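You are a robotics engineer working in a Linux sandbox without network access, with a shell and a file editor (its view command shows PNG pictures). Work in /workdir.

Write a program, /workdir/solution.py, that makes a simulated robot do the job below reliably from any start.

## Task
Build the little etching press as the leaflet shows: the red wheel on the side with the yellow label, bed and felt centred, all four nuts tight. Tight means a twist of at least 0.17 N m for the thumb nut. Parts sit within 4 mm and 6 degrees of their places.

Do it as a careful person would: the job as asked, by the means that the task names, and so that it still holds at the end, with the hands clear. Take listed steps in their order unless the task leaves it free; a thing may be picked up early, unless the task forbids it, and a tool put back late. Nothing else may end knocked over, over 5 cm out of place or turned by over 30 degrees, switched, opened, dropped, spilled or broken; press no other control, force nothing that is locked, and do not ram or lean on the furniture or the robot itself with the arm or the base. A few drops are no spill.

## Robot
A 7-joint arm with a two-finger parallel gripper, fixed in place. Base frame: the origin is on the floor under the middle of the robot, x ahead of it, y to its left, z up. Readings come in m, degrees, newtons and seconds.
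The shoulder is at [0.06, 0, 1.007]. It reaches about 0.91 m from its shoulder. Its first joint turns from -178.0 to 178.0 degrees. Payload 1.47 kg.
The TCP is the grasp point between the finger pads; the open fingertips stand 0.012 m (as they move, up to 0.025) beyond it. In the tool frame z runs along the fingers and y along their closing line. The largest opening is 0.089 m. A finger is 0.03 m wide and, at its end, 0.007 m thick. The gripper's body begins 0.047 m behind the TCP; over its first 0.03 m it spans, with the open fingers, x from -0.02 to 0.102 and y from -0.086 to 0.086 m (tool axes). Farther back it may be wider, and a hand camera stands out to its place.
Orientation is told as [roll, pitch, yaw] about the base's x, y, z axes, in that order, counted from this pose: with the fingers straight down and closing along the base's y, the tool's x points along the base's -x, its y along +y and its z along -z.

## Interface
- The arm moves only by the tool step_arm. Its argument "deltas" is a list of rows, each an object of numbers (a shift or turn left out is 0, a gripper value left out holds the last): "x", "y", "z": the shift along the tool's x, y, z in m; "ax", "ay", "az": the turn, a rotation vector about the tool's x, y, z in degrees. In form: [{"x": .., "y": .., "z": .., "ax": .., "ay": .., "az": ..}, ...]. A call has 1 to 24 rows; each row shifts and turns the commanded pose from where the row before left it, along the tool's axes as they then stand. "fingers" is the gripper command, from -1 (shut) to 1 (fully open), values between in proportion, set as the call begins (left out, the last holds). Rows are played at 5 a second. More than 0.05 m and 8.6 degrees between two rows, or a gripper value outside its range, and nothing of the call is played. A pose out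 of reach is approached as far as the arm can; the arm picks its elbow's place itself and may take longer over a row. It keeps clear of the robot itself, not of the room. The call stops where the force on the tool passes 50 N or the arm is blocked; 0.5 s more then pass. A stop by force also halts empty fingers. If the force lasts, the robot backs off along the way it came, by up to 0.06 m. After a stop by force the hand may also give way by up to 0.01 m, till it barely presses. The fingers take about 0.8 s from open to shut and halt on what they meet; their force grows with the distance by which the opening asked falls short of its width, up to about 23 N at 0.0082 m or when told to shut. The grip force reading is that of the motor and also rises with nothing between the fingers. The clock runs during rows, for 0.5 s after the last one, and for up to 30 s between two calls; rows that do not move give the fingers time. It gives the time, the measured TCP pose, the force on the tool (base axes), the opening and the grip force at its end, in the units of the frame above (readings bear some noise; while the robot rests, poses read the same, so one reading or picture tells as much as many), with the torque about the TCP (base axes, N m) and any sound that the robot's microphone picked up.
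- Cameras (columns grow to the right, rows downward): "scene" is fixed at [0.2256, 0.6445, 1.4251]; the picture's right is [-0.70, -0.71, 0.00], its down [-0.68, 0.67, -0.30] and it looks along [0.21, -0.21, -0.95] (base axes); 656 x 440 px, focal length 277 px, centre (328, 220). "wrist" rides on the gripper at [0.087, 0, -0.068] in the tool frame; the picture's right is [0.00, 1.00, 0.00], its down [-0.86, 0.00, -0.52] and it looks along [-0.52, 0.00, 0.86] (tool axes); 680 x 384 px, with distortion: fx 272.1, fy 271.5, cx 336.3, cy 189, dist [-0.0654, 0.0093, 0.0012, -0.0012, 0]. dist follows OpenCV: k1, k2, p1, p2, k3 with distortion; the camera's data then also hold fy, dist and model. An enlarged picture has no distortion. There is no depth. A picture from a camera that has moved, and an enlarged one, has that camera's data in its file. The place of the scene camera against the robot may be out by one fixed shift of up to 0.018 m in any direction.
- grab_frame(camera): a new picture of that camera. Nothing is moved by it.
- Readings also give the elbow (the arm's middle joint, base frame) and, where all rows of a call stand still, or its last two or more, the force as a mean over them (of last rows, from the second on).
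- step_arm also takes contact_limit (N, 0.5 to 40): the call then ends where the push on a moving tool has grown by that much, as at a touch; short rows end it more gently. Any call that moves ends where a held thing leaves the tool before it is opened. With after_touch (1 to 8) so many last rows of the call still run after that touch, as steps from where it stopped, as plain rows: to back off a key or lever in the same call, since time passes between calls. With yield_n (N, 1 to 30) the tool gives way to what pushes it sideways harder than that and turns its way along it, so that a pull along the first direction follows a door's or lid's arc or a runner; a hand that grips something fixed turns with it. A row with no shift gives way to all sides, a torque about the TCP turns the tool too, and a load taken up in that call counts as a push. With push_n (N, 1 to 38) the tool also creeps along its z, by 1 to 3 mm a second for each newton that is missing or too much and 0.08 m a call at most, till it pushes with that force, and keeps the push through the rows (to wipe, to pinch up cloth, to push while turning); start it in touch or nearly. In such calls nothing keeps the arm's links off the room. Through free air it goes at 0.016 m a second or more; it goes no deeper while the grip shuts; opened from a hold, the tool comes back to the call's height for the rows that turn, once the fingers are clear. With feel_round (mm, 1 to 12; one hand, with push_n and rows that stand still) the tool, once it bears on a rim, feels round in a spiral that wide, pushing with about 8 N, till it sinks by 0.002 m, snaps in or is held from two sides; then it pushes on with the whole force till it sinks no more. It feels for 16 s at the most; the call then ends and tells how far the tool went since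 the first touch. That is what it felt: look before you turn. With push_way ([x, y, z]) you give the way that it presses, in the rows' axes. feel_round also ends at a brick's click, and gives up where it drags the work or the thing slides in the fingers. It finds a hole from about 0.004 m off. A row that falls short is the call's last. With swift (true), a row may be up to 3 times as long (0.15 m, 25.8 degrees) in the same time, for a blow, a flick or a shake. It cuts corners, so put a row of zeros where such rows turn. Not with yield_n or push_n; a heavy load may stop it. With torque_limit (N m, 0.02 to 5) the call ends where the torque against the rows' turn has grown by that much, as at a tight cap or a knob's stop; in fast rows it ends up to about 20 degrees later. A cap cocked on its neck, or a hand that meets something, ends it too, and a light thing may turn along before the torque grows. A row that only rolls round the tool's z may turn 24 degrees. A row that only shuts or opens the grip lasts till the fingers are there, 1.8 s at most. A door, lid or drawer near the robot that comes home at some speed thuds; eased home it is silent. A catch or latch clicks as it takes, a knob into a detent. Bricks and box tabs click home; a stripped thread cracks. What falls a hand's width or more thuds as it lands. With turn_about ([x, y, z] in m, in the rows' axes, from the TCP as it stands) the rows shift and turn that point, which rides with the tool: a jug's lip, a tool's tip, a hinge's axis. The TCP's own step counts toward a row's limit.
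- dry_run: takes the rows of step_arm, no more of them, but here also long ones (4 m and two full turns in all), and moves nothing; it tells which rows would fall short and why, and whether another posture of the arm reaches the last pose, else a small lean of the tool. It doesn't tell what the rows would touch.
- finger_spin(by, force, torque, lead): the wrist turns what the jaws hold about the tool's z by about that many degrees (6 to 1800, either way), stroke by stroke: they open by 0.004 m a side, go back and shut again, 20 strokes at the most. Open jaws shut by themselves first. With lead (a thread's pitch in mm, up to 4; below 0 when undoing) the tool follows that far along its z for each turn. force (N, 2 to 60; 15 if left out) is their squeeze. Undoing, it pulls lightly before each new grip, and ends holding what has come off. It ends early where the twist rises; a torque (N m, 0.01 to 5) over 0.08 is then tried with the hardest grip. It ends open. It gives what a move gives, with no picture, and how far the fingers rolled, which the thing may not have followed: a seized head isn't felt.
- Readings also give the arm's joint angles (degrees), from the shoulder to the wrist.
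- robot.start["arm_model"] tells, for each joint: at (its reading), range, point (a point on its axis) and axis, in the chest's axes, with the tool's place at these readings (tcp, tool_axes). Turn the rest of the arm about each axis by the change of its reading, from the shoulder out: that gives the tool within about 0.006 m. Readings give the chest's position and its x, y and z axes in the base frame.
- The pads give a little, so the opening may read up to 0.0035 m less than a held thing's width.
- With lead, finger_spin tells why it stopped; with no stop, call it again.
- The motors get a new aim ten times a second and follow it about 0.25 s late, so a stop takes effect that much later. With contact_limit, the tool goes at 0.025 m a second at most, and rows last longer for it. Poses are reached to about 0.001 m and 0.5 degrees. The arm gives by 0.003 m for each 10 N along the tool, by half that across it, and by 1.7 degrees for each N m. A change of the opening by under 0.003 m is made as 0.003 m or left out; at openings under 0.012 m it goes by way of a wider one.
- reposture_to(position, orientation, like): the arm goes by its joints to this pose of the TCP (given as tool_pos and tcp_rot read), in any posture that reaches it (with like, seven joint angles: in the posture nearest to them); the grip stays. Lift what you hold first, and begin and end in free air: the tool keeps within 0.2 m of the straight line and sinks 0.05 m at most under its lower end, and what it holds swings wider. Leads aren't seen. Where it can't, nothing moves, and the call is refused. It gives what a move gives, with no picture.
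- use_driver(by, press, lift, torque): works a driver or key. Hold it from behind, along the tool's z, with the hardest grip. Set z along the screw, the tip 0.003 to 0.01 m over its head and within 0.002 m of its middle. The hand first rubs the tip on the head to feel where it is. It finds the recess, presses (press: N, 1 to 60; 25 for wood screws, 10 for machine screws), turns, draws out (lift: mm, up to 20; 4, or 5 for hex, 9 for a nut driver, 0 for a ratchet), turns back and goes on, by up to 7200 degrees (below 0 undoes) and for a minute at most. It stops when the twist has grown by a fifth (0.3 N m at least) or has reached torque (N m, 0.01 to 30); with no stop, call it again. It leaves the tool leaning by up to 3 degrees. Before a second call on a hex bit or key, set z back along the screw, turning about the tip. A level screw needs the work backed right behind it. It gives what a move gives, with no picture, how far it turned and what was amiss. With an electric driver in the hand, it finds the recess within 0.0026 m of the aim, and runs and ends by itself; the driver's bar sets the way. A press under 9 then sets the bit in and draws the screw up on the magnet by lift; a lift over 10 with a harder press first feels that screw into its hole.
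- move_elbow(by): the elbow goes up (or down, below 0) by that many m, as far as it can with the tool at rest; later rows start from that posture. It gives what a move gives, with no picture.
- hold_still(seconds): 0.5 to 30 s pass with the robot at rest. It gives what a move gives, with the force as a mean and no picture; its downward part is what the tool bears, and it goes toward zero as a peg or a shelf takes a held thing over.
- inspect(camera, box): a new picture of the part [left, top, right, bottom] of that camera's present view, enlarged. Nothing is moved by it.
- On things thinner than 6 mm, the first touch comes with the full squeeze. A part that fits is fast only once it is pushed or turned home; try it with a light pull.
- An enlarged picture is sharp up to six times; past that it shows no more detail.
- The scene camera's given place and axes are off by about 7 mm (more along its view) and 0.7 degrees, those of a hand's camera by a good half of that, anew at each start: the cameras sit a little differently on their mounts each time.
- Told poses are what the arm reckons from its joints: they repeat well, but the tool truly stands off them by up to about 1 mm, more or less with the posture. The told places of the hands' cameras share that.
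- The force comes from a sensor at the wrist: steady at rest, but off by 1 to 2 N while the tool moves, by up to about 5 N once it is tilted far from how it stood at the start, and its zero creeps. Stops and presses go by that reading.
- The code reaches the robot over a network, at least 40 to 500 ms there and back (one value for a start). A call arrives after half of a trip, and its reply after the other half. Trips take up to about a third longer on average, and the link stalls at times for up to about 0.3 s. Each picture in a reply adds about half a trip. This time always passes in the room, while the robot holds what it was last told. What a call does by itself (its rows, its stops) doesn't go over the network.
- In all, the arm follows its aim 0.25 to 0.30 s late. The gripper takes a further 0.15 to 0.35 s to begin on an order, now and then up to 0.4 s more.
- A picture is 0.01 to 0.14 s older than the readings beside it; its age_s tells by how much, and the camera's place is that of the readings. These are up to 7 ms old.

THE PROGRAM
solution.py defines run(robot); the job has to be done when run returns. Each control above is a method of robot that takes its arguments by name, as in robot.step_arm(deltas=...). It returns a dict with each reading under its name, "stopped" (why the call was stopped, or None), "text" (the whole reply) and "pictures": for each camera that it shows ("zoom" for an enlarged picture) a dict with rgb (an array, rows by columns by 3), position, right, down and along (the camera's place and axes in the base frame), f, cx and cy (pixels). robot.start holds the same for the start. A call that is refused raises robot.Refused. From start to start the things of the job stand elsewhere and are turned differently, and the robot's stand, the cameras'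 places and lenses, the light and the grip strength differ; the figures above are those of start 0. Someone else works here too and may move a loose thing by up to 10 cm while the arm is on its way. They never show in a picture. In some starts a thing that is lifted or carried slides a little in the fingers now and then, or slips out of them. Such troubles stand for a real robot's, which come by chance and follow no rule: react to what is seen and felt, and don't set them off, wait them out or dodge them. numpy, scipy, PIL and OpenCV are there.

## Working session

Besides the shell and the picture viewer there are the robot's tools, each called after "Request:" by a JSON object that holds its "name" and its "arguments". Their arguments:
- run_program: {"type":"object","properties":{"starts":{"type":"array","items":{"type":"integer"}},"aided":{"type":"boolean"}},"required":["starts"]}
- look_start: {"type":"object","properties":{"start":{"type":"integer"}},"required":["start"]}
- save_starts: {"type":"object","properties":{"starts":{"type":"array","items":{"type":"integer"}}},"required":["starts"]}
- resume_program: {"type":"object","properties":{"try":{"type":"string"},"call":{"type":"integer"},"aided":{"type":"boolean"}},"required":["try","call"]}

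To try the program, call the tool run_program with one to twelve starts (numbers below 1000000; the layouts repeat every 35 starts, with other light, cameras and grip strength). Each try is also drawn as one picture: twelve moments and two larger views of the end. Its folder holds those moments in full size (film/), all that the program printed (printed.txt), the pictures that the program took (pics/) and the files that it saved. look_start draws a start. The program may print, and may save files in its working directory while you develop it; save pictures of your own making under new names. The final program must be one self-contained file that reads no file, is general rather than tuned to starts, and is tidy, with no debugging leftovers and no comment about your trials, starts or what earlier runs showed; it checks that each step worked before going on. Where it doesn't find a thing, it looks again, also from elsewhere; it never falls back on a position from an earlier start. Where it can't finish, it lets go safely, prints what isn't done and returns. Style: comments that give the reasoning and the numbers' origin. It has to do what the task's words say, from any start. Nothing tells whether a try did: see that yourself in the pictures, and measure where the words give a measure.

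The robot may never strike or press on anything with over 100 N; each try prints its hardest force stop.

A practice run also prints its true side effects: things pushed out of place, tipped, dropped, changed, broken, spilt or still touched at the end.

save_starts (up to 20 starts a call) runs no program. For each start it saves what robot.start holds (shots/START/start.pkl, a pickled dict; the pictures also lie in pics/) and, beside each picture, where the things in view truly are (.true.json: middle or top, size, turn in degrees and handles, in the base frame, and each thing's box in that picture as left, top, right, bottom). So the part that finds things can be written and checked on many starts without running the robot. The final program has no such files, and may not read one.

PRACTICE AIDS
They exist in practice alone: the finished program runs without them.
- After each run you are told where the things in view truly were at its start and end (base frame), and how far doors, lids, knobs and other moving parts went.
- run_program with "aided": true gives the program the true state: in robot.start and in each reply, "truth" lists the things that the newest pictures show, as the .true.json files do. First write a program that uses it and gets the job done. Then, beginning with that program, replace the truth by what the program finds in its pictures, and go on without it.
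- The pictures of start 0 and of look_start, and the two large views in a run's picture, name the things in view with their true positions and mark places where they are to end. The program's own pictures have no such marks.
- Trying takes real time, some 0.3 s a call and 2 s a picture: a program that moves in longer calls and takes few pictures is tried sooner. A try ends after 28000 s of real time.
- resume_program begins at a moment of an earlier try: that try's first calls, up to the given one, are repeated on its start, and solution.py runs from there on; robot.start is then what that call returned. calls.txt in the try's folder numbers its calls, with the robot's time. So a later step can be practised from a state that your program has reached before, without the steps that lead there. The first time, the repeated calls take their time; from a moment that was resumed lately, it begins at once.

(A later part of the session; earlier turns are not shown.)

Request:
{"name": "run_program", "arguments": {"starts": [0,1,2,3,4,5,6,7,8,9,10,13], "aided": true}}

```text
start 0: the program ran to its end; ended at 45 s after 39 calls; force stops 0; side effects: none; picture: runs/008_start0/film.png
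truly, at the start (base frame, m): press frame middle [0.364, 0.51, 0.795], turned 133.0 degrees; drive roller middle [0.233, 0.589, 0.778], turned -45.0 degrees; press bed middle [0.217, 0.74, 0.76], turned -45.0 degrees; felt pad middle [0.131, 0.7, 0.758], turned -62.0 degrees; top roller middle [0.144, 0.613, 0.761], turned -31.0 degrees; brass bearing middle [0.46, 0.431, 0.748], turned -36.0 degrees; pressure block middle [0.486, 0.374, 0.756], turned -68.0 degrees; yoke bar middle [0.547, 0.41, 0.761], turned -45.0 degrees; brass bearing middle [0.519, 0.344, 0.756], turned -45.0 degrees; pressure block middle [0.628, 0.199, 0.748], turned -163.0 degrees; yoke bar middle [0.622, 0.335, 0.761], turned -45.0 degrees; thumb nut middle [0.434, 0.336, 0.755], turned -45.0 degrees; thumb nut middle [0.467, 0.278, 0.755], turned 97.0 degrees; thumb nut middle [0.514, 0.249, 0.755], turned -4.0 degrees; thumb nut middle [0.586, 0.224, 0.755], turned 79.0 degrees; roller board middle [0.189, 0.67, 0.756], turned -45.0 degrees
truly, at the end (base frame, m): press frame middle [0.364, 0.51, 0.795], turned 133.0 degrees; drive roller middle [0.233, 0.589, 0.778], turned -45.0 degrees; press bed middle [0.217, 0.74, 0.76], turned -45.0 degrees; felt pad middle [0.131, 0.7, 0.758], turned -62.0 degrees; top roller middle [0.144, 0.613, 0.761], turned -31.0 degrees; brass bearing middle [0.46, 0.431, 0.748], turned -36.0 degrees; pressure block middle [0.486, 0.374, 0.756], turned -68.0 degrees; yoke bar middle [0.547, 0.41, 0.761], turned -45.0 degrees; brass bearing middle [0.519, 0.344, 0.756], turned -45.0 degrees; pressure block middle [0.628, 0.199, 0.748], turned -163.0 degrees; yoke bar middle [0.622, 0.335, 0.761], turned -45.0 degrees; thumb nut middle [0.434, 0.336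, 0.755], turned -45.0 degrees; thumb nut middle [0.467, 0.278, 0.755], turned 97.0 degrees; thumb nut middle [0.514, 0.249, 0.755], turned -4.0 degrees; thumb nut middle [0.586, 0.224, 0.755], turned 79.0 degrees; fittings board middle [0.535, 0.323, 0.748], turned -45.0 degrees

start 1: the program ran to its end; ended at 41 s after 39 calls; force stops 0; side effects: none; picture: runs/008_start1/film.png
truly, at the start (base frame, m): press frame middle [0.363, 0.502, 0.795], turned -46.0 degrees; drive roller middle [0.192, 0.544, 0.778], turned -48.0 degrees; press bed middle [0.183, 0.696, 0.76], turned -48.0 degrees; felt pad middle [0.071, 0.654, 0.758], turned -40.0 degrees; top roller middle [0.133, 0.618, 0.761], turned -42.0 degrees; brass bearing middle [0.419, 0.26, 0.756], turned -105.0 degrees; pressure block middle [0.456, 0.347, 0.756], turned -87.0 degrees; yoke bar middle [0.512, 0.375, 0.761], turned -45.0 degrees; brass bearing middle [0.518, 0.321, 0.756], turned 42.0 degrees; pressure block middle [0.675, 0.335, 0.748], turned 21.0 degrees; yoke bar middle [0.587, 0.3, 0.761], turned -45.0 degrees; thumb nut middle [0.399, 0.301, 0.755], turned -45.0 degrees; thumb nut middle [0.345, 0.336, 0.747], turned -151.0 degrees; thumb nut middle [0.48, 0.257, 0.755], turned -14.0 degrees; thumb nut middle [0.624, 0.217, 0.747], turned 77.0 degrees; roller board middle [0.152, 0.627, 0.756], turned -48.0 degrees
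truly, at the end (base frame, m): press frame middle [0.363, 0.502, 0.795], turned -46.0 degrees; drive roller middle [0.192, 0.544, 0.778], turned -48.0 degrees; press bed middle [0.183, 0.696, 0.76], turned -48.0 degrees; felt pad middle [0.071, 0.654, 0.758], turned -40.0 degrees; top roller middle [0.133, 0.618, 0.761], turned -42.0 degrees; brass bearing middle [0.419, 0.26, 0.756], turned -105.0 degrees; pressure block middle [0.456, 0.347, 0.756], turned -87.0 degrees; yoke bar middle [0.512, 0.375, 0.761], turned -45.0 degrees; brass bearing middle [0.518, 0.321, 0.756], turned 42.0 degrees; pressure block middle [0.675, 0.335, 0.748], turned 21.0 degrees; yoke bar middle [0.587, 0.3, 0.761], turned -45.0 degrees; thumb nut middle [0.399, 0.301, 0.755], turned -45.0 degrees; thumb nut middle [0.345, 0.336, 0.747], turned -151.0 degrees; thumb nut middle [0.48, 0.257, 0.755], turned -14.0 degrees; thumb nut middle [0.624, 0.217, 0.747], turned 77.0 degrees; fittings board middle [0.5, 0.288, 0.748], turned -45.0 degrees

start 2: the program ran to its end; ended at 61 s after 39 calls; force stops 0; side effects: none; picture: runs/008_start2/film.png
truly, at the start (base frame, m): press frame middle [0.261, 0.361, 0.795], turned 24.0 degrees; drive roller middle [0.162, 0.448, 0.778], turned -45.0 degrees; press bed middle [0.147, 0.599, 0.76], turned -45.0 degrees; felt pad middle [0.051, 0.546, 0.758], turned -45.0 degrees; top roller middle [0.085, 0.453, 0.766], turned 130.0 degrees; brass bearing middle [0.412, 0.239, 0.756], turned -45.0 degrees; pressure block middle [0.485, 0.165, 0.756], turned -45.0 degrees; yoke bar middle [0.477, 0.269, 0.761], turned -45.0 degrees; brass bearing middle [0.448, 0.202, 0.756], turned -45.0 degrees; pressure block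 middle [0.538, 0.16, 0.756], turned 51.0 degrees; yoke bar middle [0.552, 0.194, 0.761], turned -45.0 degrees; thumb nut middle [0.31, 0.216, 0.747], turned 174.0 degrees; thumb nut middle [0.347, 0.246, 0.747], turned 132.0 degrees; thumb nut middle [0.414, 0.137, 0.755], turned -166.0 degrees; thumb nut middle [0.638, 0.135, 0.747], turned 43.0 degrees; fittings board middle [0.465, 0.182, 0.748], turned -45.0 degrees
truly, at the end (base frame, m): press frame middle [0.261, 0.361, 0.795], turned 24.0 degrees; drive roller middle [0.162, 0.448, 0.778], turned -45.0 degrees; press bed middle [0.147, 0.599, 0.76], turned -45.0 degrees; felt pad middle [0.051, 0.546, 0.758], turned -45.0 degrees; top roller middle [0.085, 0.453, 0.766], turned 130.0 degrees; brass bearing middle [0.412, 0.239, 0.756], turned -45.0 degrees; pressure block middle [0.485, 0.165, 0.756], turned -45.0 degrees; yoke bar middle [0.477, 0.269, 0.761], turned -45.0 degrees; brass bearing middle [0.448, 0.202, 0.756], turned -45.0 degrees; pressure block middle [0.538, 0.16, 0.756], turned 51.0 degrees; yoke bar middle [0.552, 0.194, 0.761], turned -45.0 degrees; thumb nut middle [0.31, 0.216, 0.747], turned 174.0 degrees; thumb nut middle [0.347, 0.246, 0.747], turned 132.0 degrees; thumb nut middle [0.414, 0.137, 0.755], turned -166.0 degrees; thumb nut middle [0.638, 0.135, 0.747], turned 43.0 degrees; fittings board middle [0.465, 0.182, 0.748], turned -45.0 degrees

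start 3: the program ran to its end; ended at 48 s after 39 calls; force stops 0; side effects: none; picture: runs/008_start3/film.png
truly, at the start (base frame, m): press frame middle [0.371, 0.424, 0.795], turned -50.0 degrees; drive roller middle [0.223, 0.4, 0.762], turned -153.0 degrees; press bed middle [0.182, 0.634, 0.76], turned -45.0 degrees; felt pad middle [0.093, 0.587, 0.758], turned -58.0 degrees; top roller middle [0.143, 0.58, 0.765], turned -157.0 degrees; brass bearing middle [0.455, 0.291, 0.756], turned 57.0 degrees; pressure block middle [0.52, 0.201, 0.756], turned -45.0 degrees; yoke bar middle [0.512, 0.304, 0.761], turned -45.0 degrees; brass bearing middle [0.481, 0.221, 0.756], turned 88.0 degrees; pressure block middle [0.615, 0.163, 0.752], turned 136.0 degrees; yoke bar middle [0.587, 0.229, 0.761], turned -45.0 degrees; thumb nut middle [0.365, 0.284, 0.747], turned -131.0 degrees; thumb nut middle [0.437, 0.192, 0.755], turned -45.0 degrees; thumb nut middle [0.475, 0.154, 0.755], turned -45.0 degrees; thumb nut middle [0.554, 0.155, 0.755], turned -81.0 degrees; press leaflet middle [0.482, 0.56, 0.873], turned -44.0 degrees
truly, at the end (base frame, m): press frame middle [0.371, 0.424, 0.795], turned -50.0 degrees; drive roller middle [0.223, 0.4, 0.762], turned -153.0 degrees; press bed middle [0.182, 0.634, 0.76], turned -45.0 degrees; felt pad middle [0.093, 0.587, 0.758], turned -58.0 degrees; top roller middle [0.143, 0.58, 0.765], turned -157.0 degrees; brass bearing middle [0.455, 0.291, 0.756], turned 57.0 degrees; pressure block middle [0.52, 0.201, 0.756], turned -45.0 degrees; yoke bar middle [0.512, 0.304, 0.761], turned -45.0 degrees; brass bearing middle [0.481, 0.221, 0.756], turned 88.0 degrees; pressure block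 middle [0.615, 0.163, 0.752], turned 136.0 degrees; yoke bar middle [0.587, 0.229, 0.761], turned -45.0 degrees; thumb nut middle [0.365, 0.284, 0.747], turned -131.0 degrees; thumb nut middle [0.437, 0.192, 0.755], turned -45.0 degrees; thumb nut middle [0.475, 0.154, 0.755], turned -45.0 degrees; thumb nut middle [0.554, 0.155, 0.755], turned -81.0 degrees; fittings board middle [0.5, 0.217, 0.748], turned -45.0 degrees

start 4: the program ran to its end; ended at 51 s after 39 calls; force stops 0; side effects: none; picture: runs/008_start4/film.png
truly, at the start (base frame, m): press frame middle [0.33, 0.449, 0.795], turned -51.0 degrees; drive roller middle [0.163, 0.491, 0.778], turned -44.0 degrees; press bed middle [0.146, 0.643, 0.76], turned -44.0 degrees; felt pad middle [0.051, 0.588, 0.758], turned -44.0 degrees; top roller middle [0.117, 0.524, 0.77], turned -44.0 degrees; brass bearing middle [0.439, 0.206, 0.756], turned -65.0 degrees; pressure block middle [0.579, 0.3, 0.753], turned 23.0 degrees; yoke bar middle [0.477, 0.339, 0.761], turned -45.0 degrees; brass bearing middle [0.469, 0.242, 0.756], turned -65.0 degrees; pressure block middle [0.525, 0.167, 0.756], turned 36.0 degrees; yoke bar middle [0.552, 0.264, 0.761], turned -45.0 degrees; thumb nut middle [0.364, 0.266, 0.755], turned -45.0 degrees; thumb nut middle [0.308, 0.287, 0.747], turned -158.0 degrees; thumb nut middle [0.401, 0.224, 0.755], turned -135.0 degrees; thumb nut middle [0.594, 0.154, 0.747], turned -25.0 degrees; fittings board middle [0.465, 0.252, 0.748], turned -45.0 degrees
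truly, at the end (base frame, m): press frame middle [0.33, 0.449, 0.795], turned -51.0 degrees; drive roller middle [0.163, 0.491, 0.778], turned -44.0 degrees; press bed middle [0.146, 0.643, 0.76], turned -44.0 degrees; felt pad middle [0.051, 0.588, 0.758], turned -44.0 degrees; top roller middle [0.117, 0.524, 0.77], turned -44.0 degrees; brass bearing middle [0.439, 0.206, 0.756], turned -65.0 degrees; pressure block middle [0.579, 0.3, 0.753], turned 23.0 degrees; yoke bar middle [0.477, 0.339, 0.761], turned -45.0 degrees; brass bearing middle [0.469, 0.242, 0.756], turned -65.0 degrees; pressure block middle [0.525, 0.167, 0.756], turned 36.0 degrees; yoke bar middle [0.552, 0.264, 0.761], turned -45.0 degrees; thumb nut middle [0.364, 0.266, 0.755], turned -45.0 degrees; thumb nut middle [0.308, 0.287, 0.747], turned -158.0 degrees; thumb nut middle [0.401, 0.224, 0.755], turned -135.0 degrees; thumb nut middle [0.594, 0.154, 0.747], turned -25.0 degrees; fittings board middle [0.465, 0.252, 0.748], turned -45.0 degrees

start 5: the program ran to its end; ended at 62 s after 39 calls; force stops 0; side effects: none; picture: runs/008_start5/film.png
truly, at the start (base frame, m): press frame middle [0.318, 0.458, 0.795], turned -49.0 degrees; drive roller middle [0.166, 0.523, 0.778], turned -43.0 degrees; press bed middle [0.146, 0.674, 0.76], turned -43.0 degrees; felt pad middle [0.052, 0.618, 0.758], turned -43.0 degrees; top roller middle [0.061, 0.548, 0.761], turned 68.0 degrees; brass bearing middle [0.408, 0.323, 0.756], turned 146.0 degrees; pressure block middle [0.5, 0.23, 0.756], turned 143.0 degrees; yoke bar middle [0.477, 0.339, 0.761], turned -45.0 degrees; brass bearing middle [0.45, 0.294, 0.756], turned 96.0 degrees; pressure block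 middle [0.61, 0.227, 0.753], turned 114.0 degrees; yoke bar middle [0.552, 0.264, 0.761], turned -45.0 degrees; thumb nut middle [0.364, 0.289, 0.755], turned -11.0 degrees; thumb nut middle [0.404, 0.203, 0.755], turned -109.0 degrees; thumb nut middle [0.467, 0.199, 0.755], turned 138.0 degrees; thumb nut middle [0.548, 0.083, 0.747], turned -129.0 degrees; fittings board middle [0.465, 0.252, 0.748], turned -45.0 degrees
truly, at the end (base frame, m): press frame middle [0.318, 0.458, 0.795], turned -49.0 degrees; drive roller middle [0.166, 0.523, 0.778], turned -43.0 degrees; press bed middle [0.146, 0.674, 0.76], turned -43.0 degrees; felt pad middle [0.052, 0.618, 0.758], turned -43.0 degrees; top roller middle [0.061, 0.548, 0.761], turned 68.0 degrees; brass bearing middle [0.408, 0.323, 0.756], turned 146.0 degrees; pressure block middle [0.5, 0.23, 0.756], turned 143.0 degrees; yoke bar middle [0.477, 0.339, 0.761], turned -45.0 degrees; brass bearing middle [0.45, 0.294, 0.756], turned 96.0 degrees; pressure block middle [0.61, 0.227, 0.753], turned 114.0 degrees; yoke bar middle [0.552, 0.264, 0.761], turned -45.0 degrees; thumb nut middle [0.364, 0.289, 0.755], turned -11.0 degrees; thumb nut middle [0.404, 0.203, 0.755], turned -109.0 degrees; thumb nut middle [0.467, 0.199, 0.755], turned 138.0 degrees; thumb nut middle [0.548, 0.083, 0.747], turned -129.0 degrees; fittings board middle [0.465, 0.252, 0.748], turned -45.0 degrees

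start 6: the program ran to its end; ended at 29 s after 47 calls; force stops 0; side effects: none; picture: runs/008_start6/film.png
truly, at the start (base frame, m): press frame middle [0.371, 0.429, 0.795], turned -45.0 degrees; drive roller middle [0.19, 0.465, 0.778], turned -48.0 degrees; press bed middle [0.182, 0.617, 0.76], turned -48.0 degrees; felt pad middle [0.084, 0.569, 0.758], turned -48.0 degrees; top roller middle [0.146, 0.501, 0.77], turned -48.0 degrees; brass bearing middle [0.343, 0.265, 0.748], turned -166.0 degrees; pressure block middle [0.537, 0.228, 0.756], turned -152.0 degrees; yoke bar middle [0.512, 0.304, 0.761], turned -45.0 degrees; brass bearing middle [0.484, 0.237, 0.756], turned -45.0 degrees; pressure block middle [0.582, 0.088, 0.748], turned -152.0 degrees; yoke bar middle [0.587, 0.229, 0.761], turned -45.0 degrees; thumb nut middle [0.485, 0.165, 0.755], turned -40.0 degrees; thumb nut middle [0.455, 0.199, 0.755], turned 84.0 degrees; thumb nut middle [0.411, 0.311, 0.752], turned 41.0 degrees; thumb nut middle [0.643, 0.106, 0.747], turned 127.0 degrees; fittings board middle [0.5, 0.217, 0.748], turned -45.0 degrees
truly, at the end (base frame, m): press frame middle [0.371, 0.429, 0.795], turned -45.0 degrees; drive roller middle [0.19, 0.465, 0.778], turned -48.0 degrees; press bed middle [0.182, 0.617, 0.76], turned -48.0 degrees; felt pad middle [0.084, 0.569, 0.758], turned -48.0 degrees; top roller middle [0.146, 0.501, 0.77], turned -48.0 degrees; brass bearing middle [0.343, 0.265, 0.748], turned -166.0 degrees; yoke bar middle [0.512, 0.304, 0.761], turned -45.0 degrees; brass bearing middle [0.484, 0.237, 0.756], turned -45.0 degrees; pressure block middle [0.582, 0.088, 0.748], turned -152.0 degrees; thumb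 nut middle [0.485, 0.165, 0.755], turned -40.0 degrees; thumb nut middle [0.455, 0.199, 0.755], turned 84.0 degrees; thumb nut middle [0.411, 0.311, 0.752], turned 41.0 degrees; thumb nut middle [0.643, 0.106, 0.747], turned 127.0 degrees; press leaflet middle [0.497, 0.535, 0.873], turned -45.0 degrees; fittings board middle [0.5, 0.217, 0.748], turned -45.0 degrees; roller board middle [0.15, 0.548, 0.756], turned -48.0 degrees

start 7: the program ran to its end; ended at 44 s after 39 calls; force stops 0; side effects: none; picture: runs/008_start7/film.png
truly, at the start (base frame, m): press frame middle [0.343, 0.46, 0.795], turned -43.0 degrees; drive roller middle [0.146, 0.437, 0.759], turned 129.0 degrees; press bed middle [0.142, 0.67, 0.76], turned -44.0 degrees; felt pad middle [0.047, 0.615, 0.758], turned -44.0 degrees; top roller middle [0.113, 0.551, 0.77], turned -44.0 degrees; brass bearing middle [0.467, 0.195, 0.756], turned -76.0 degrees; pressure block middle [0.518, 0.238, 0.756], turned 140.0 degrees; yoke bar middle [0.477, 0.339, 0.761], turned -45.0 degrees; brass bearing middle [0.479, 0.286, 0.756], turned -65.0 degrees; pressure block middle [0.677, 0.237, 0.748], turned -79.0 degrees; yoke bar middle [0.552, 0.264, 0.761], turned -45.0 degrees; thumb nut middle [0.364, 0.266, 0.755], turned -45.0 degrees; thumb nut middle [0.419, 0.212, 0.755], turned -98.0 degrees; thumb nut middle [0.349, 0.338, 0.747], turned -74.0 degrees; thumb nut middle [0.564, 0.117, 0.747], turned -42.0 degrees; press leaflet middle [0.424, 0.612, 0.873], turned -45.0 degrees
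truly, at the end (base frame, m): press frame middle [0.343, 0.46, 0.795], turned -43.0 degrees; drive roller middle [0.146, 0.437, 0.759], turned 129.0 degrees; press bed middle [0.142, 0.67, 0.76], turned -44.0 degrees; felt pad middle [0.047, 0.615, 0.758], turned -44.0 degrees; top roller middle [0.113, 0.551, 0.77], turned -44.0 degrees; brass bearing middle [0.467, 0.195, 0.756], turned -76.0 degrees; pressure block middle [0.518, 0.238, 0.756], turned 140.0 degrees; yoke bar middle [0.477, 0.339, 0.761], turned -45.0 degrees; brass bearing middle [0.479, 0.286, 0.756], turned -65.0 degrees; pressure block middle [0.677, 0.237, 0.748], turned -79.0 degrees; yoke bar middle [0.552, 0.264, 0.761], turned -45.0 degrees; thumb nut middle [0.364, 0.266, 0.755], turned -45.0 degrees; thumb nut middle [0.419, 0.212, 0.755], turned -98.0 degrees; thumb nut middle [0.349, 0.338, 0.747], turned -74.0 degrees; thumb nut middle [0.564, 0.117, 0.747], turned -42.0 degrees; fittings board middle [0.465, 0.252, 0.748], turned -45.0 degrees

start 8: the program ran to its end; ended at 56 s after 39 calls; force stops 0; side effects: none; picture: runs/008_start8/film.png
truly, at the start (base frame, m): press frame middle [0.226, 0.4, 0.795], turned -148.0 degrees; drive roller middle [0.13, 0.476, 0.778], turned -48.0 degrees; press bed middle [0.122, 0.628, 0.76], turned -48.0 degrees; felt pad middle [0.024, 0.579, 0.758], turned -48.0 degrees; top roller middle [0.086, 0.511, 0.77], turned -48.0 degrees; brass bearing middle [0.27, 0.26, 0.748], turned -27.0 degrees; pressure block middle [0.442, 0.213, 0.756], turned -135.0 degrees; yoke bar middle [0.441, 0.304, 0.761], turned -45.0 degrees; brass bearing middle [0.496, 0.206, 0.756], turned -49.0 degrees; pressure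 block middle [0.514, 0.071, 0.748], turned 47.0 degrees; yoke bar middle [0.516, 0.229, 0.761], turned -45.0 degrees; thumb nut middle [0.328, 0.231, 0.755], turned -45.0 degrees; thumb nut middle [0.337, 0.306, 0.752], turned -132.0 degrees; thumb nut middle [0.385, 0.202, 0.755], turned -141.0 degrees; thumb nut middle [0.549, 0.11, 0.747], turned -144.0 degrees; press leaflet middle [0.418, 0.546, 0.873], turned -45.0 degrees
truly, at the end (base frame, m): press frame middle [0.226, 0.4, 0.795], turned -148.0 degrees; drive roller middle [0.13, 0.476, 0.778], turned -48.0 degrees; press bed middle [0.122, 0.628, 0.76], turned -48.0 degrees; felt pad middle [0.024, 0.579, 0.758], turned -48.0 degrees; top roller middle [0.086, 0.511, 0.77], turned -48.0 degrees; brass bearing middle [0.27, 0.26, 0.748], turned -27.0 degrees; pressure block middle [0.442, 0.213, 0.756], turned -135.0 degrees; yoke bar middle [0.441, 0.304, 0.761], turned -45.0 degrees; brass bearing middle [0.496, 0.206, 0.756], turned -49.0 degrees; pressure block middle [0.514, 0.071, 0.748], turned 47.0 degrees; yoke bar middle [0.516, 0.229, 0.761], turned -45.0 degrees; thumb nut middle [0.328, 0.231, 0.755], turned -45.0 degrees; thumb nut middle [0.337, 0.306, 0.752], turned -132.0 degrees; thumb nut middle [0.385, 0.202, 0.755], turned -141.0 degrees; thumb nut middle [0.549, 0.11, 0.747], turned -144.0 degrees; fittings board middle [0.429, 0.217, 0.748], turned -45.0 degrees

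start 9: the program ran to its end; ended at 50 s after 39 calls; force stops 0; side effects: none; picture: runs/008_start9/film.png
truly, at the start (base frame, m): press frame middle [0.329, 0.526, 0.795], turned -41.0 degrees; drive roller middle [0.171, 0.586, 0.778], turned -43.0 degrees; press bed middle [0.151, 0.737, 0.76], turned -43.0 degrees; felt pad middle [0.107, 0.634, 0.798], turned 133.0 degrees; top roller middle [0.107, 0.64, 0.761], turned -41.0 degrees; brass bearing middle [0.305, 0.366, 0.748], turned -17.0 degrees; pressure block middle [0.494, 0.295, 0.756], turned 22.0 degrees; yoke bar middle [0.477, 0.41, 0.761], turned -45.0 degrees; brass bearing middle [0.448, 0.344, 0.756], turned -45.0 degrees; pressure block middle [0.63, 0.384, 0.748], turned 87.0 degrees; yoke bar middle [0.552, 0.335, 0.761], turned -45.0 degrees; thumb nut middle [0.366, 0.37, 0.755], turned -62.0 degrees; thumb nut middle [0.402, 0.298, 0.755], turned -45.0 degrees; thumb nut middle [0.44, 0.26, 0.755], turned -45.0 degrees; thumb nut middle [0.498, 0.218, 0.755], turned -10.0 degrees; fittings board middle [0.465, 0.323, 0.748], turned -45.0 degrees
truly, at the end (base frame, m): press frame middle [0.329, 0.526, 0.795], turned -41.0 degrees; drive roller middle [0.171, 0.586, 0.778], turned -43.0 degrees; press bed middle [0.151, 0.737, 0.76], turned -43.0 degrees; felt pad middle [0.107, 0.634, 0.798], turned 133.0 degrees; top roller middle [0.107, 0.64, 0.761], turned -41.0 degrees; brass bearing middle [0.305, 0.366, 0.748], turned -17.0 degrees; pressure block middle [0.494, 0.295, 0.756], turned 22.0 degrees; yoke bar middle [0.477, 0.41, 0.761], turned -45.0 degrees; brass bearing middle [0.448, 0.344, 0.756], turned -45.0 degrees; pressure block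 middle [0.63, 0.384, 0.748], turned 87.0 degrees; yoke bar middle [0.552, 0.335, 0.761], turned -45.0 degrees; thumb nut middle [0.366, 0.37, 0.755], turned -62.0 degrees; thumb nut middle [0.402, 0.298, 0.755], turned -45.0 degrees; thumb nut middle [0.44, 0.26, 0.755], turned -45.0 degrees; thumb nut middle [0.498, 0.218, 0.755], turned -10.0 degrees; fittings board middle [0.465, 0.323, 0.748], turned -45.0 degrees

start 10: the program ran to its end; ended at 43 s after 39 calls; force stops 0; side effects: none; picture: runs/008_start10/film.png
truly, at the start (base frame, m): press frame middle [0.508, 0.19, 0.795], turned -93.0 degrees; drive roller middle [0.431, 0.348, 0.778], turned -87.0 degrees; press bed middle [0.52, 0.471, 0.76], turned -87.0 degrees; felt pad middle [0.414, 0.495, 0.758], turned -87.0 degrees; top roller middle [0.419, 0.403, 0.77], turned -87.0 degrees; brass bearing middle [0.433, -0.043, 0.756], turned 173.0 degrees; pressure block middle [0.574, -0.045, 0.748], turned -70.0 degrees; yoke bar middle [0.527, 0.003, 0.761], turned -90.0 degrees; brass bearing middle [0.485, -0.101, 0.756], turned -159.0 degrees; pressure block middle [0.512, -0.213, 0.748], turned 27.0 degrees; yoke bar middle [0.527, -0.103, 0.761], turned -90.0 degrees; thumb nut middle [0.373, 0.067, 0.751], turned -35.0 degrees; thumb nut middle [0.395, -0.023, 0.755], turned -90.0 degrees; thumb nut middle [0.395, -0.077, 0.755], turned -90.0 degrees; thumb nut middle [0.428, -0.222, 0.747], turned 45.0 degrees; roller board middle [0.452, 0.437, 0.756], turned -87.0 degrees
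truly, at the end (base frame, m): press frame middle [0.508, 0.19, 0.795], turned -93.0 degrees; drive roller middle [0.431, 0.348, 0.778], turned -87.0 degrees; press bed middle [0.52, 0.471, 0.76], turned -87.0 degrees; felt pad middle [0.414, 0.495, 0.758], turned -87.0 degrees; top roller middle [0.419, 0.403, 0.77], turned -87.0 degrees; brass bearing middle [0.433, -0.043, 0.756], turned 173.0 degrees; pressure block middle [0.574, -0.045, 0.748], turned -70.0 degrees; yoke bar middle [0.527, 0.003, 0.761], turned -90.0 degrees; brass bearing middle [0.485, -0.101, 0.756], turned -159.0 degrees; pressure block middle [0.512, -0.213, 0.748], turned 27.0 degrees; yoke bar middle [0.527, -0.103, 0.761], turned -90.0 degrees; thumb nut middle [0.373, 0.067, 0.751], turned -35.0 degrees; thumb nut middle [0.395, -0.023, 0.755], turned -90.0 degrees; thumb nut middle [0.395, -0.077, 0.755], turned -90.0 degrees; thumb nut middle [0.428, -0.222, 0.747], turned 45.0 degrees; fittings board middle [0.457, -0.05, 0.748], turned -90.0 degrees

start 13: the program ran to its end; ended at 45 s after 39 calls; force stops 0; side effects: none; picture: runs/008_start13/film.png
truly, at the start (base frame, m): press frame middle [0.307, 0.486, 0.795], turned -43.0 degrees; drive roller middle [0.129, 0.478, 0.762], turned -145.0 degrees; press bed middle [0.111, 0.705, 0.76], turned -45.0 degrees; felt pad middle [0.02, 0.652, 0.773], turned -49.0 degrees; top roller middle [0.028, 0.572, 0.761], turned -45.0 degrees; brass bearing middle [0.347, 0.346, 0.756], turned 11.0 degrees; pressure block middle [0.506, 0.386, 0.748], turned -8.0 degrees; yoke bar middle [0.441, 0.375, 0.761], turned -45.0 degrees; brass bearing middle [0.42, 0.317, 0.756], turned 84.0 degrees;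 pressure block middle [0.579, 0.178, 0.748], turned -22.0 degrees; yoke bar middle [0.516, 0.3, 0.761], turned -45.0 degrees; thumb nut middle [0.268, 0.329, 0.747], turned -142.0 degrees; thumb nut middle [0.334, 0.281, 0.755], turned 27.0 degrees; thumb nut middle [0.405, 0.225, 0.755], turned -45.0 degrees; thumb nut middle [0.48, 0.133, 0.747], turned -69.0 degrees; press leaflet middle [0.385, 0.644, 0.873], turned -45.0 degrees
truly, at the end (base frame, m): press frame middle [0.307, 0.486, 0.795], turned -43.0 degrees; drive roller middle [0.129, 0.478, 0.762], turned -145.0 degrees; press bed middle [0.111, 0.705, 0.76], turned -45.0 degrees; felt pad middle [0.02, 0.652, 0.773], turned -49.0 degrees; top roller middle [0.028, 0.572, 0.761], turned -45.0 degrees; brass bearing middle [0.347, 0.346, 0.756], turned 11.0 degrees; pressure block middle [0.506, 0.386, 0.748], turned -8.0 degrees; yoke bar middle [0.441, 0.375, 0.761], turned -45.0 degrees; brass bearing middle [0.42, 0.317, 0.756], turned 84.0 degrees; pressure block middle [0.579, 0.178, 0.748], turned -22.0 degrees; yoke bar middle [0.516, 0.3, 0.761], turned -45.0 degrees; thumb nut middle [0.268, 0.329, 0.747], turned -142.0 degrees; thumb nut middle [0.334, 0.281, 0.755], turned 27.0 degrees; thumb nut middle [0.405, 0.225, 0.755], turned -45.0 degrees; thumb nut middle [0.48, 0.133, 0.747], turned -69.0 degrees; fittings board middle [0.429, 0.288, 0.748], turned -45.0 degrees
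```

```bash
ls -l --time-style=full-iso /workdir/runs/ | tail -12 | cut -c40-
```

```text
7 17:39:15.483307170 +0000 008_start0
7 17:39:13.563307089 +0000 008_start1
7 17:39:26.731307645 +0000 008_start10
7 17:39:29.295307753 +0000 008_start13
7 17:39:46.931308497 +0000 008_start2
7 17:39:18.323307290 +0000 008_start3
7 17:39:16.727307223 +0000 008_start4
7 17:39:48.699308571 +0000 008_start5
7 17:39:38.515308142 +0000 008_start6
7 17:39:43.363308346 +0000 008_start7
7 17:39:33.487307930 +0000 008_start8
7 17:39:31.667307853 +0000 008_start9
```

```bash
cd /workdir; ls; ls dev runs; cat dev/a_geom.py
```

```text
dev
m.png
m0.png
m1.png
m2.png
mont.py
pics
runs
shots
solution.py
start0
tab.py
dev:
a_geom.py
b_view.py
base0.py
e_arm.py
frame_fit.pkl
m_frame.py
m_parts.py
meas.py

runs:
002_start0
003_start16
004_start11
005_start11
006_start11
007_start10
007_start9
008_start0
008_start1
008_start10
008_start13
008_start2
008_start3
008_start4
008_start5
008_start6
008_start7
008_start8
008_start9
import copy
import itertools

import cv2
import numpy as np
from scipy.spatial import ConvexHull
from scipy.spatial.transform import Rotation

# ---------------------------------------------------------------------------
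# Poses are 4 x 4 matrices. Lengths are in mm and angles in degrees; only the
# Arm and View classes see the robot's metres.
# ---------------------------------------------------------------------------
X, Y, Z = np.eye(3)


def unit(v):
    v = np.asarray(v, float)
    return v / np.maximum(np.linalg.norm(v, axis=-1, keepdims=True), 1e-12)


def shift(x=0.0, y=0.0, z=0.0):
    T = np.eye(4)
    T[:3, 3] = x, y, z
    return T


def turn(axis, degrees):
    T = np.eye(4)
    T[:3, :3] = cv2.Rodrigues(unit(axis) * np.radians(degrees))[0]
    return T


def pose(R, p):
    T = np.eye(4)
    T[:3, :3], T[:3, 3] = R, p
    return T


def inv(T):
    return pose(T[:3, :3].T, -T[:3, :3].T @ T[:3, 3])


def apply(T, points):
    return np.asarray(points, float) @ T[:3, :3].T + T[:3, 3]


def rotvec(R):
    return np.degrees(Rotation.from_matrix(R[:3, :3]).as_rotvec())


def angle(a, b):
    return float(np.degrees(np.arccos(np.clip(unit(a) @ unit(b), -1, 1))))


def heading(v):
    return float(np.degrees(np.arctan2(v[1], v[0])))


def wrap(degrees):
    return (degrees + 180) % 360 - 180


def gap(A, B):
    """Distance and angle between two poses."""
    return np.linalg.norm(A[:3, 3] - B[:3, 3]), np.linalg.norm(rotvec(inv(A) @ B))


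def nudged(T, step):
    """T shifted by step[:3] and turned about its own origin by step[3:] (rad), in outer axes."""
    return pose(cv2.Rodrigues(np.array(step[3:6]))[0] @ T[:3, :3], T[:3, 3] + step[:3])


def aligning(a, b):
    """The shortest turn that takes direction a to direction b."""
    axis = np.cross(a, b)
    if np.linalg.norm(axis) < 1e-9:
        axis = np.cross(a, [0.3, 0.5, 0.8])
    return turn(axis, angle(a, b))


def blend(A, B, share):
    """The pose that lies this share of the way from A to B."""
    step = np.r_[B[:3, 3] - A[:3, 3], np.radians(rotvec(B @ inv(A)))]
    return nudged(A, step * share)


def sphere_points(count):
    """Evenly spread directions (a Fibonacci spiral)."""
    z = 1 - (2 * np.arange(count) + 1) / count
    phi = np.arange(count) * np.pi * (3 - np.sqrt(5))
    return np.c_[np.sqrt(1 - z * z) * np.cos(phi), np.sqrt(1 - z * z) * np.sin(phi), z]


# ---------------------------------------------------------------------------
# Shapes: every thing is a union of convex solids, each given by its corners.
# ---------------------------------------------------------------------------
def box(xs, ys, zs):
    return np.array(list(itertools.product(xs, ys, zs)), float)


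def lathe(profile, sides=24):
    """A convex solid of revolution about z from (radius, z) pairs."""
    phi = np.arange(sides) * 2 * np.pi / sides
    return np.array([(r * np.cos(a), r * np.sin(a), z) for r, z in profile for a in phi])


def mirrored(solids, *axes):
    for axis in axes:
        solids = solids + [s * (1 - 2 * axis) for s in solids]
    return solids


class Solids:
    """A union of convex solids, as half-spaces, for distance and sight tests."""

    def __init__(self, planes):
        self.each = planes
        self.planes = np.vstack(planes).astype(np.float32)
        self.first = np.cumsum([0] + [len(p) for p in planes[:-1]])

    def heights(self, points):
        return self.planes[:, :3] @ np.asarray(points, np.float32).T + self.planes[:, 3:]

    def distance(self, points):
        """Below 0 inside; outside it never exceeds the true distance."""
        return np.maximum.reduceat(self.heights(points), self.first).min(0)

    def hides(self, points, eye):
        """Which points have a solid between themselves and the eye.

        The solids are shrunk by 0.2 mm, so that no edge hides itself.
        """
        near, far = self.heights(points) + 0.2, self.heights([eye]) + 0.2
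        with np.errstate(divide="ignore", invalid="ignore"):
            cut = near / (near - far)
        enter = np.where(near > 0, np.where(far < 0, cut, 2), 0)
        leave = np.where((near <= 0) & (far > 0), cut, 1)
        return (np.maximum.reduceat(enter, self.first) < np.minimum.reduceat(leave, self.first)).any(0)


class Shape:
    """A thing's solids, with sample points on its edges and on its faces.

    paints: (colour, solids) pairs. marks: (closed outline, face normal) pairs
    for holes and labels, which show as edges but do not change the solid.
    """

    def __init__(self, paints, marks=(), spacing=2.0):
        planes, edges, skin, self.hulls = [], [], [], []
        random = np.random.default_rng(0)
        for colour, solids in paints:
            for corners in solids:
                hull = ConvexHull(corners)
                normals = hull.equations[:, :3]
                self.hulls.append(corners[hull.vertices])
                planes.append(np.unique(hull.equations.round(5) + 0.0, axis=0))
                for i, triangle in enumerate(hull.simplices):
                    for k, j in enumerate(hull.neighbors[i]):
                        if i < j and normals[i] @ normals[j] < 0.9999:
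                            edges.append((*corners[np.delete(triangle, k)], normals[i], normals[j]))
                    a, b, c = corners[triangle]
                    area = np.linalg.norm(np.cross(b - a, c - a)) / 2
                    count = int(area / (1.5 * spacing) ** 2 + random.random())
                    skin += [(w @ corners[triangle], normals[i], colour) for w in random.dirichlet([1] * 3, count)]
        self.solids = Solids(planes)
        self.corners = np.vstack(self.hulls)
        self.middle = (self.corners.min(0) + self.corners.max(0)) / 2
        self.radius = np.linalg.norm(self.corners - self.middle, axis=1).max()

        points, normals, colours = (np.array(column) for column in zip(*skin))
        bare = self.solids.distance(points + 0.3 * normals) > 0.1
        self.skin, self.skin_normal, self.skin_colour = points[bare], normals[bare], colours[bare]

        point, along, left, right = self._sample(edges, spacing)
        # Where two solids meet flush there is no edge to be seen: of a ring of
        # points round it, about half or all then lie inside the union.
        phi = (np.arange(24) + 0.5) * np.pi / 12
        ring = np.cos(phi)[:, None, None] * left + np.sin(phi)[:, None, None] * np.cross(along, left)
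        inside = np.array([self.solids.distance(point + 0.2 * r) < 0 for r in ring]).sum(0)
        smooth = (left * right).sum(1) > 0.92
        keep = np.where(smooth, inside < 14, (np.abs(inside - 12) > 0) & (inside < 23))
        columns = [c[keep] for c in (point, along, left, right, smooth)]
        if marks:
            drawn = self._sample([(a, b, n, n) for outline, n in marks
                                  for a, b in zip(outline, np.roll(outline, 1, 0))], spacing / 1.5)
            drawn.append(np.zeros(len(drawn[0]), bool))
            columns = [np.concatenate(pair) for pair in zip(columns, drawn)]
        self.point, self.along, self.left, self.right, self.smooth = columns
        self.segments = np.array([e[:2] for e in edges])

    @staticmethod
    def _sample(edges, spacing):
        rows, owed = [], 0.5
        for a, b, left, right in edges:
            owed += np.linalg.norm(b - a) / spacing
            count, owed = int(owed), owed % 1
            rows += [(a + (b - a) * (k + 0.5) / count, unit(b - a), left, right) for k in range(count)]
        return [np.array(column) for column in zip(*rows)]

    def seen_edges(self, eye):
        """The edge samples that show from the eye (given in the thing's own axes).

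        A round surface has an edge only where it turns away from the eye.
        """
        sight = unit(eye - self.point)
        left, right = (self.left * sight).sum(1), (self.right * sight).sum(1)
        index = np.flatnonzero(np.where(self.smooth, left * right < 0, np.maximum(left, right) > 0.05))
        return index[~self.solids.hides(self.point[index], eye)]

    def seen_skin(self, eye):
        index = np.flatnonzero((self.skin_normal * unit(eye - self.skin)).sum(1) > 0.2)
        return index[~self.solids.hides(self.skin[index], eye)]
```

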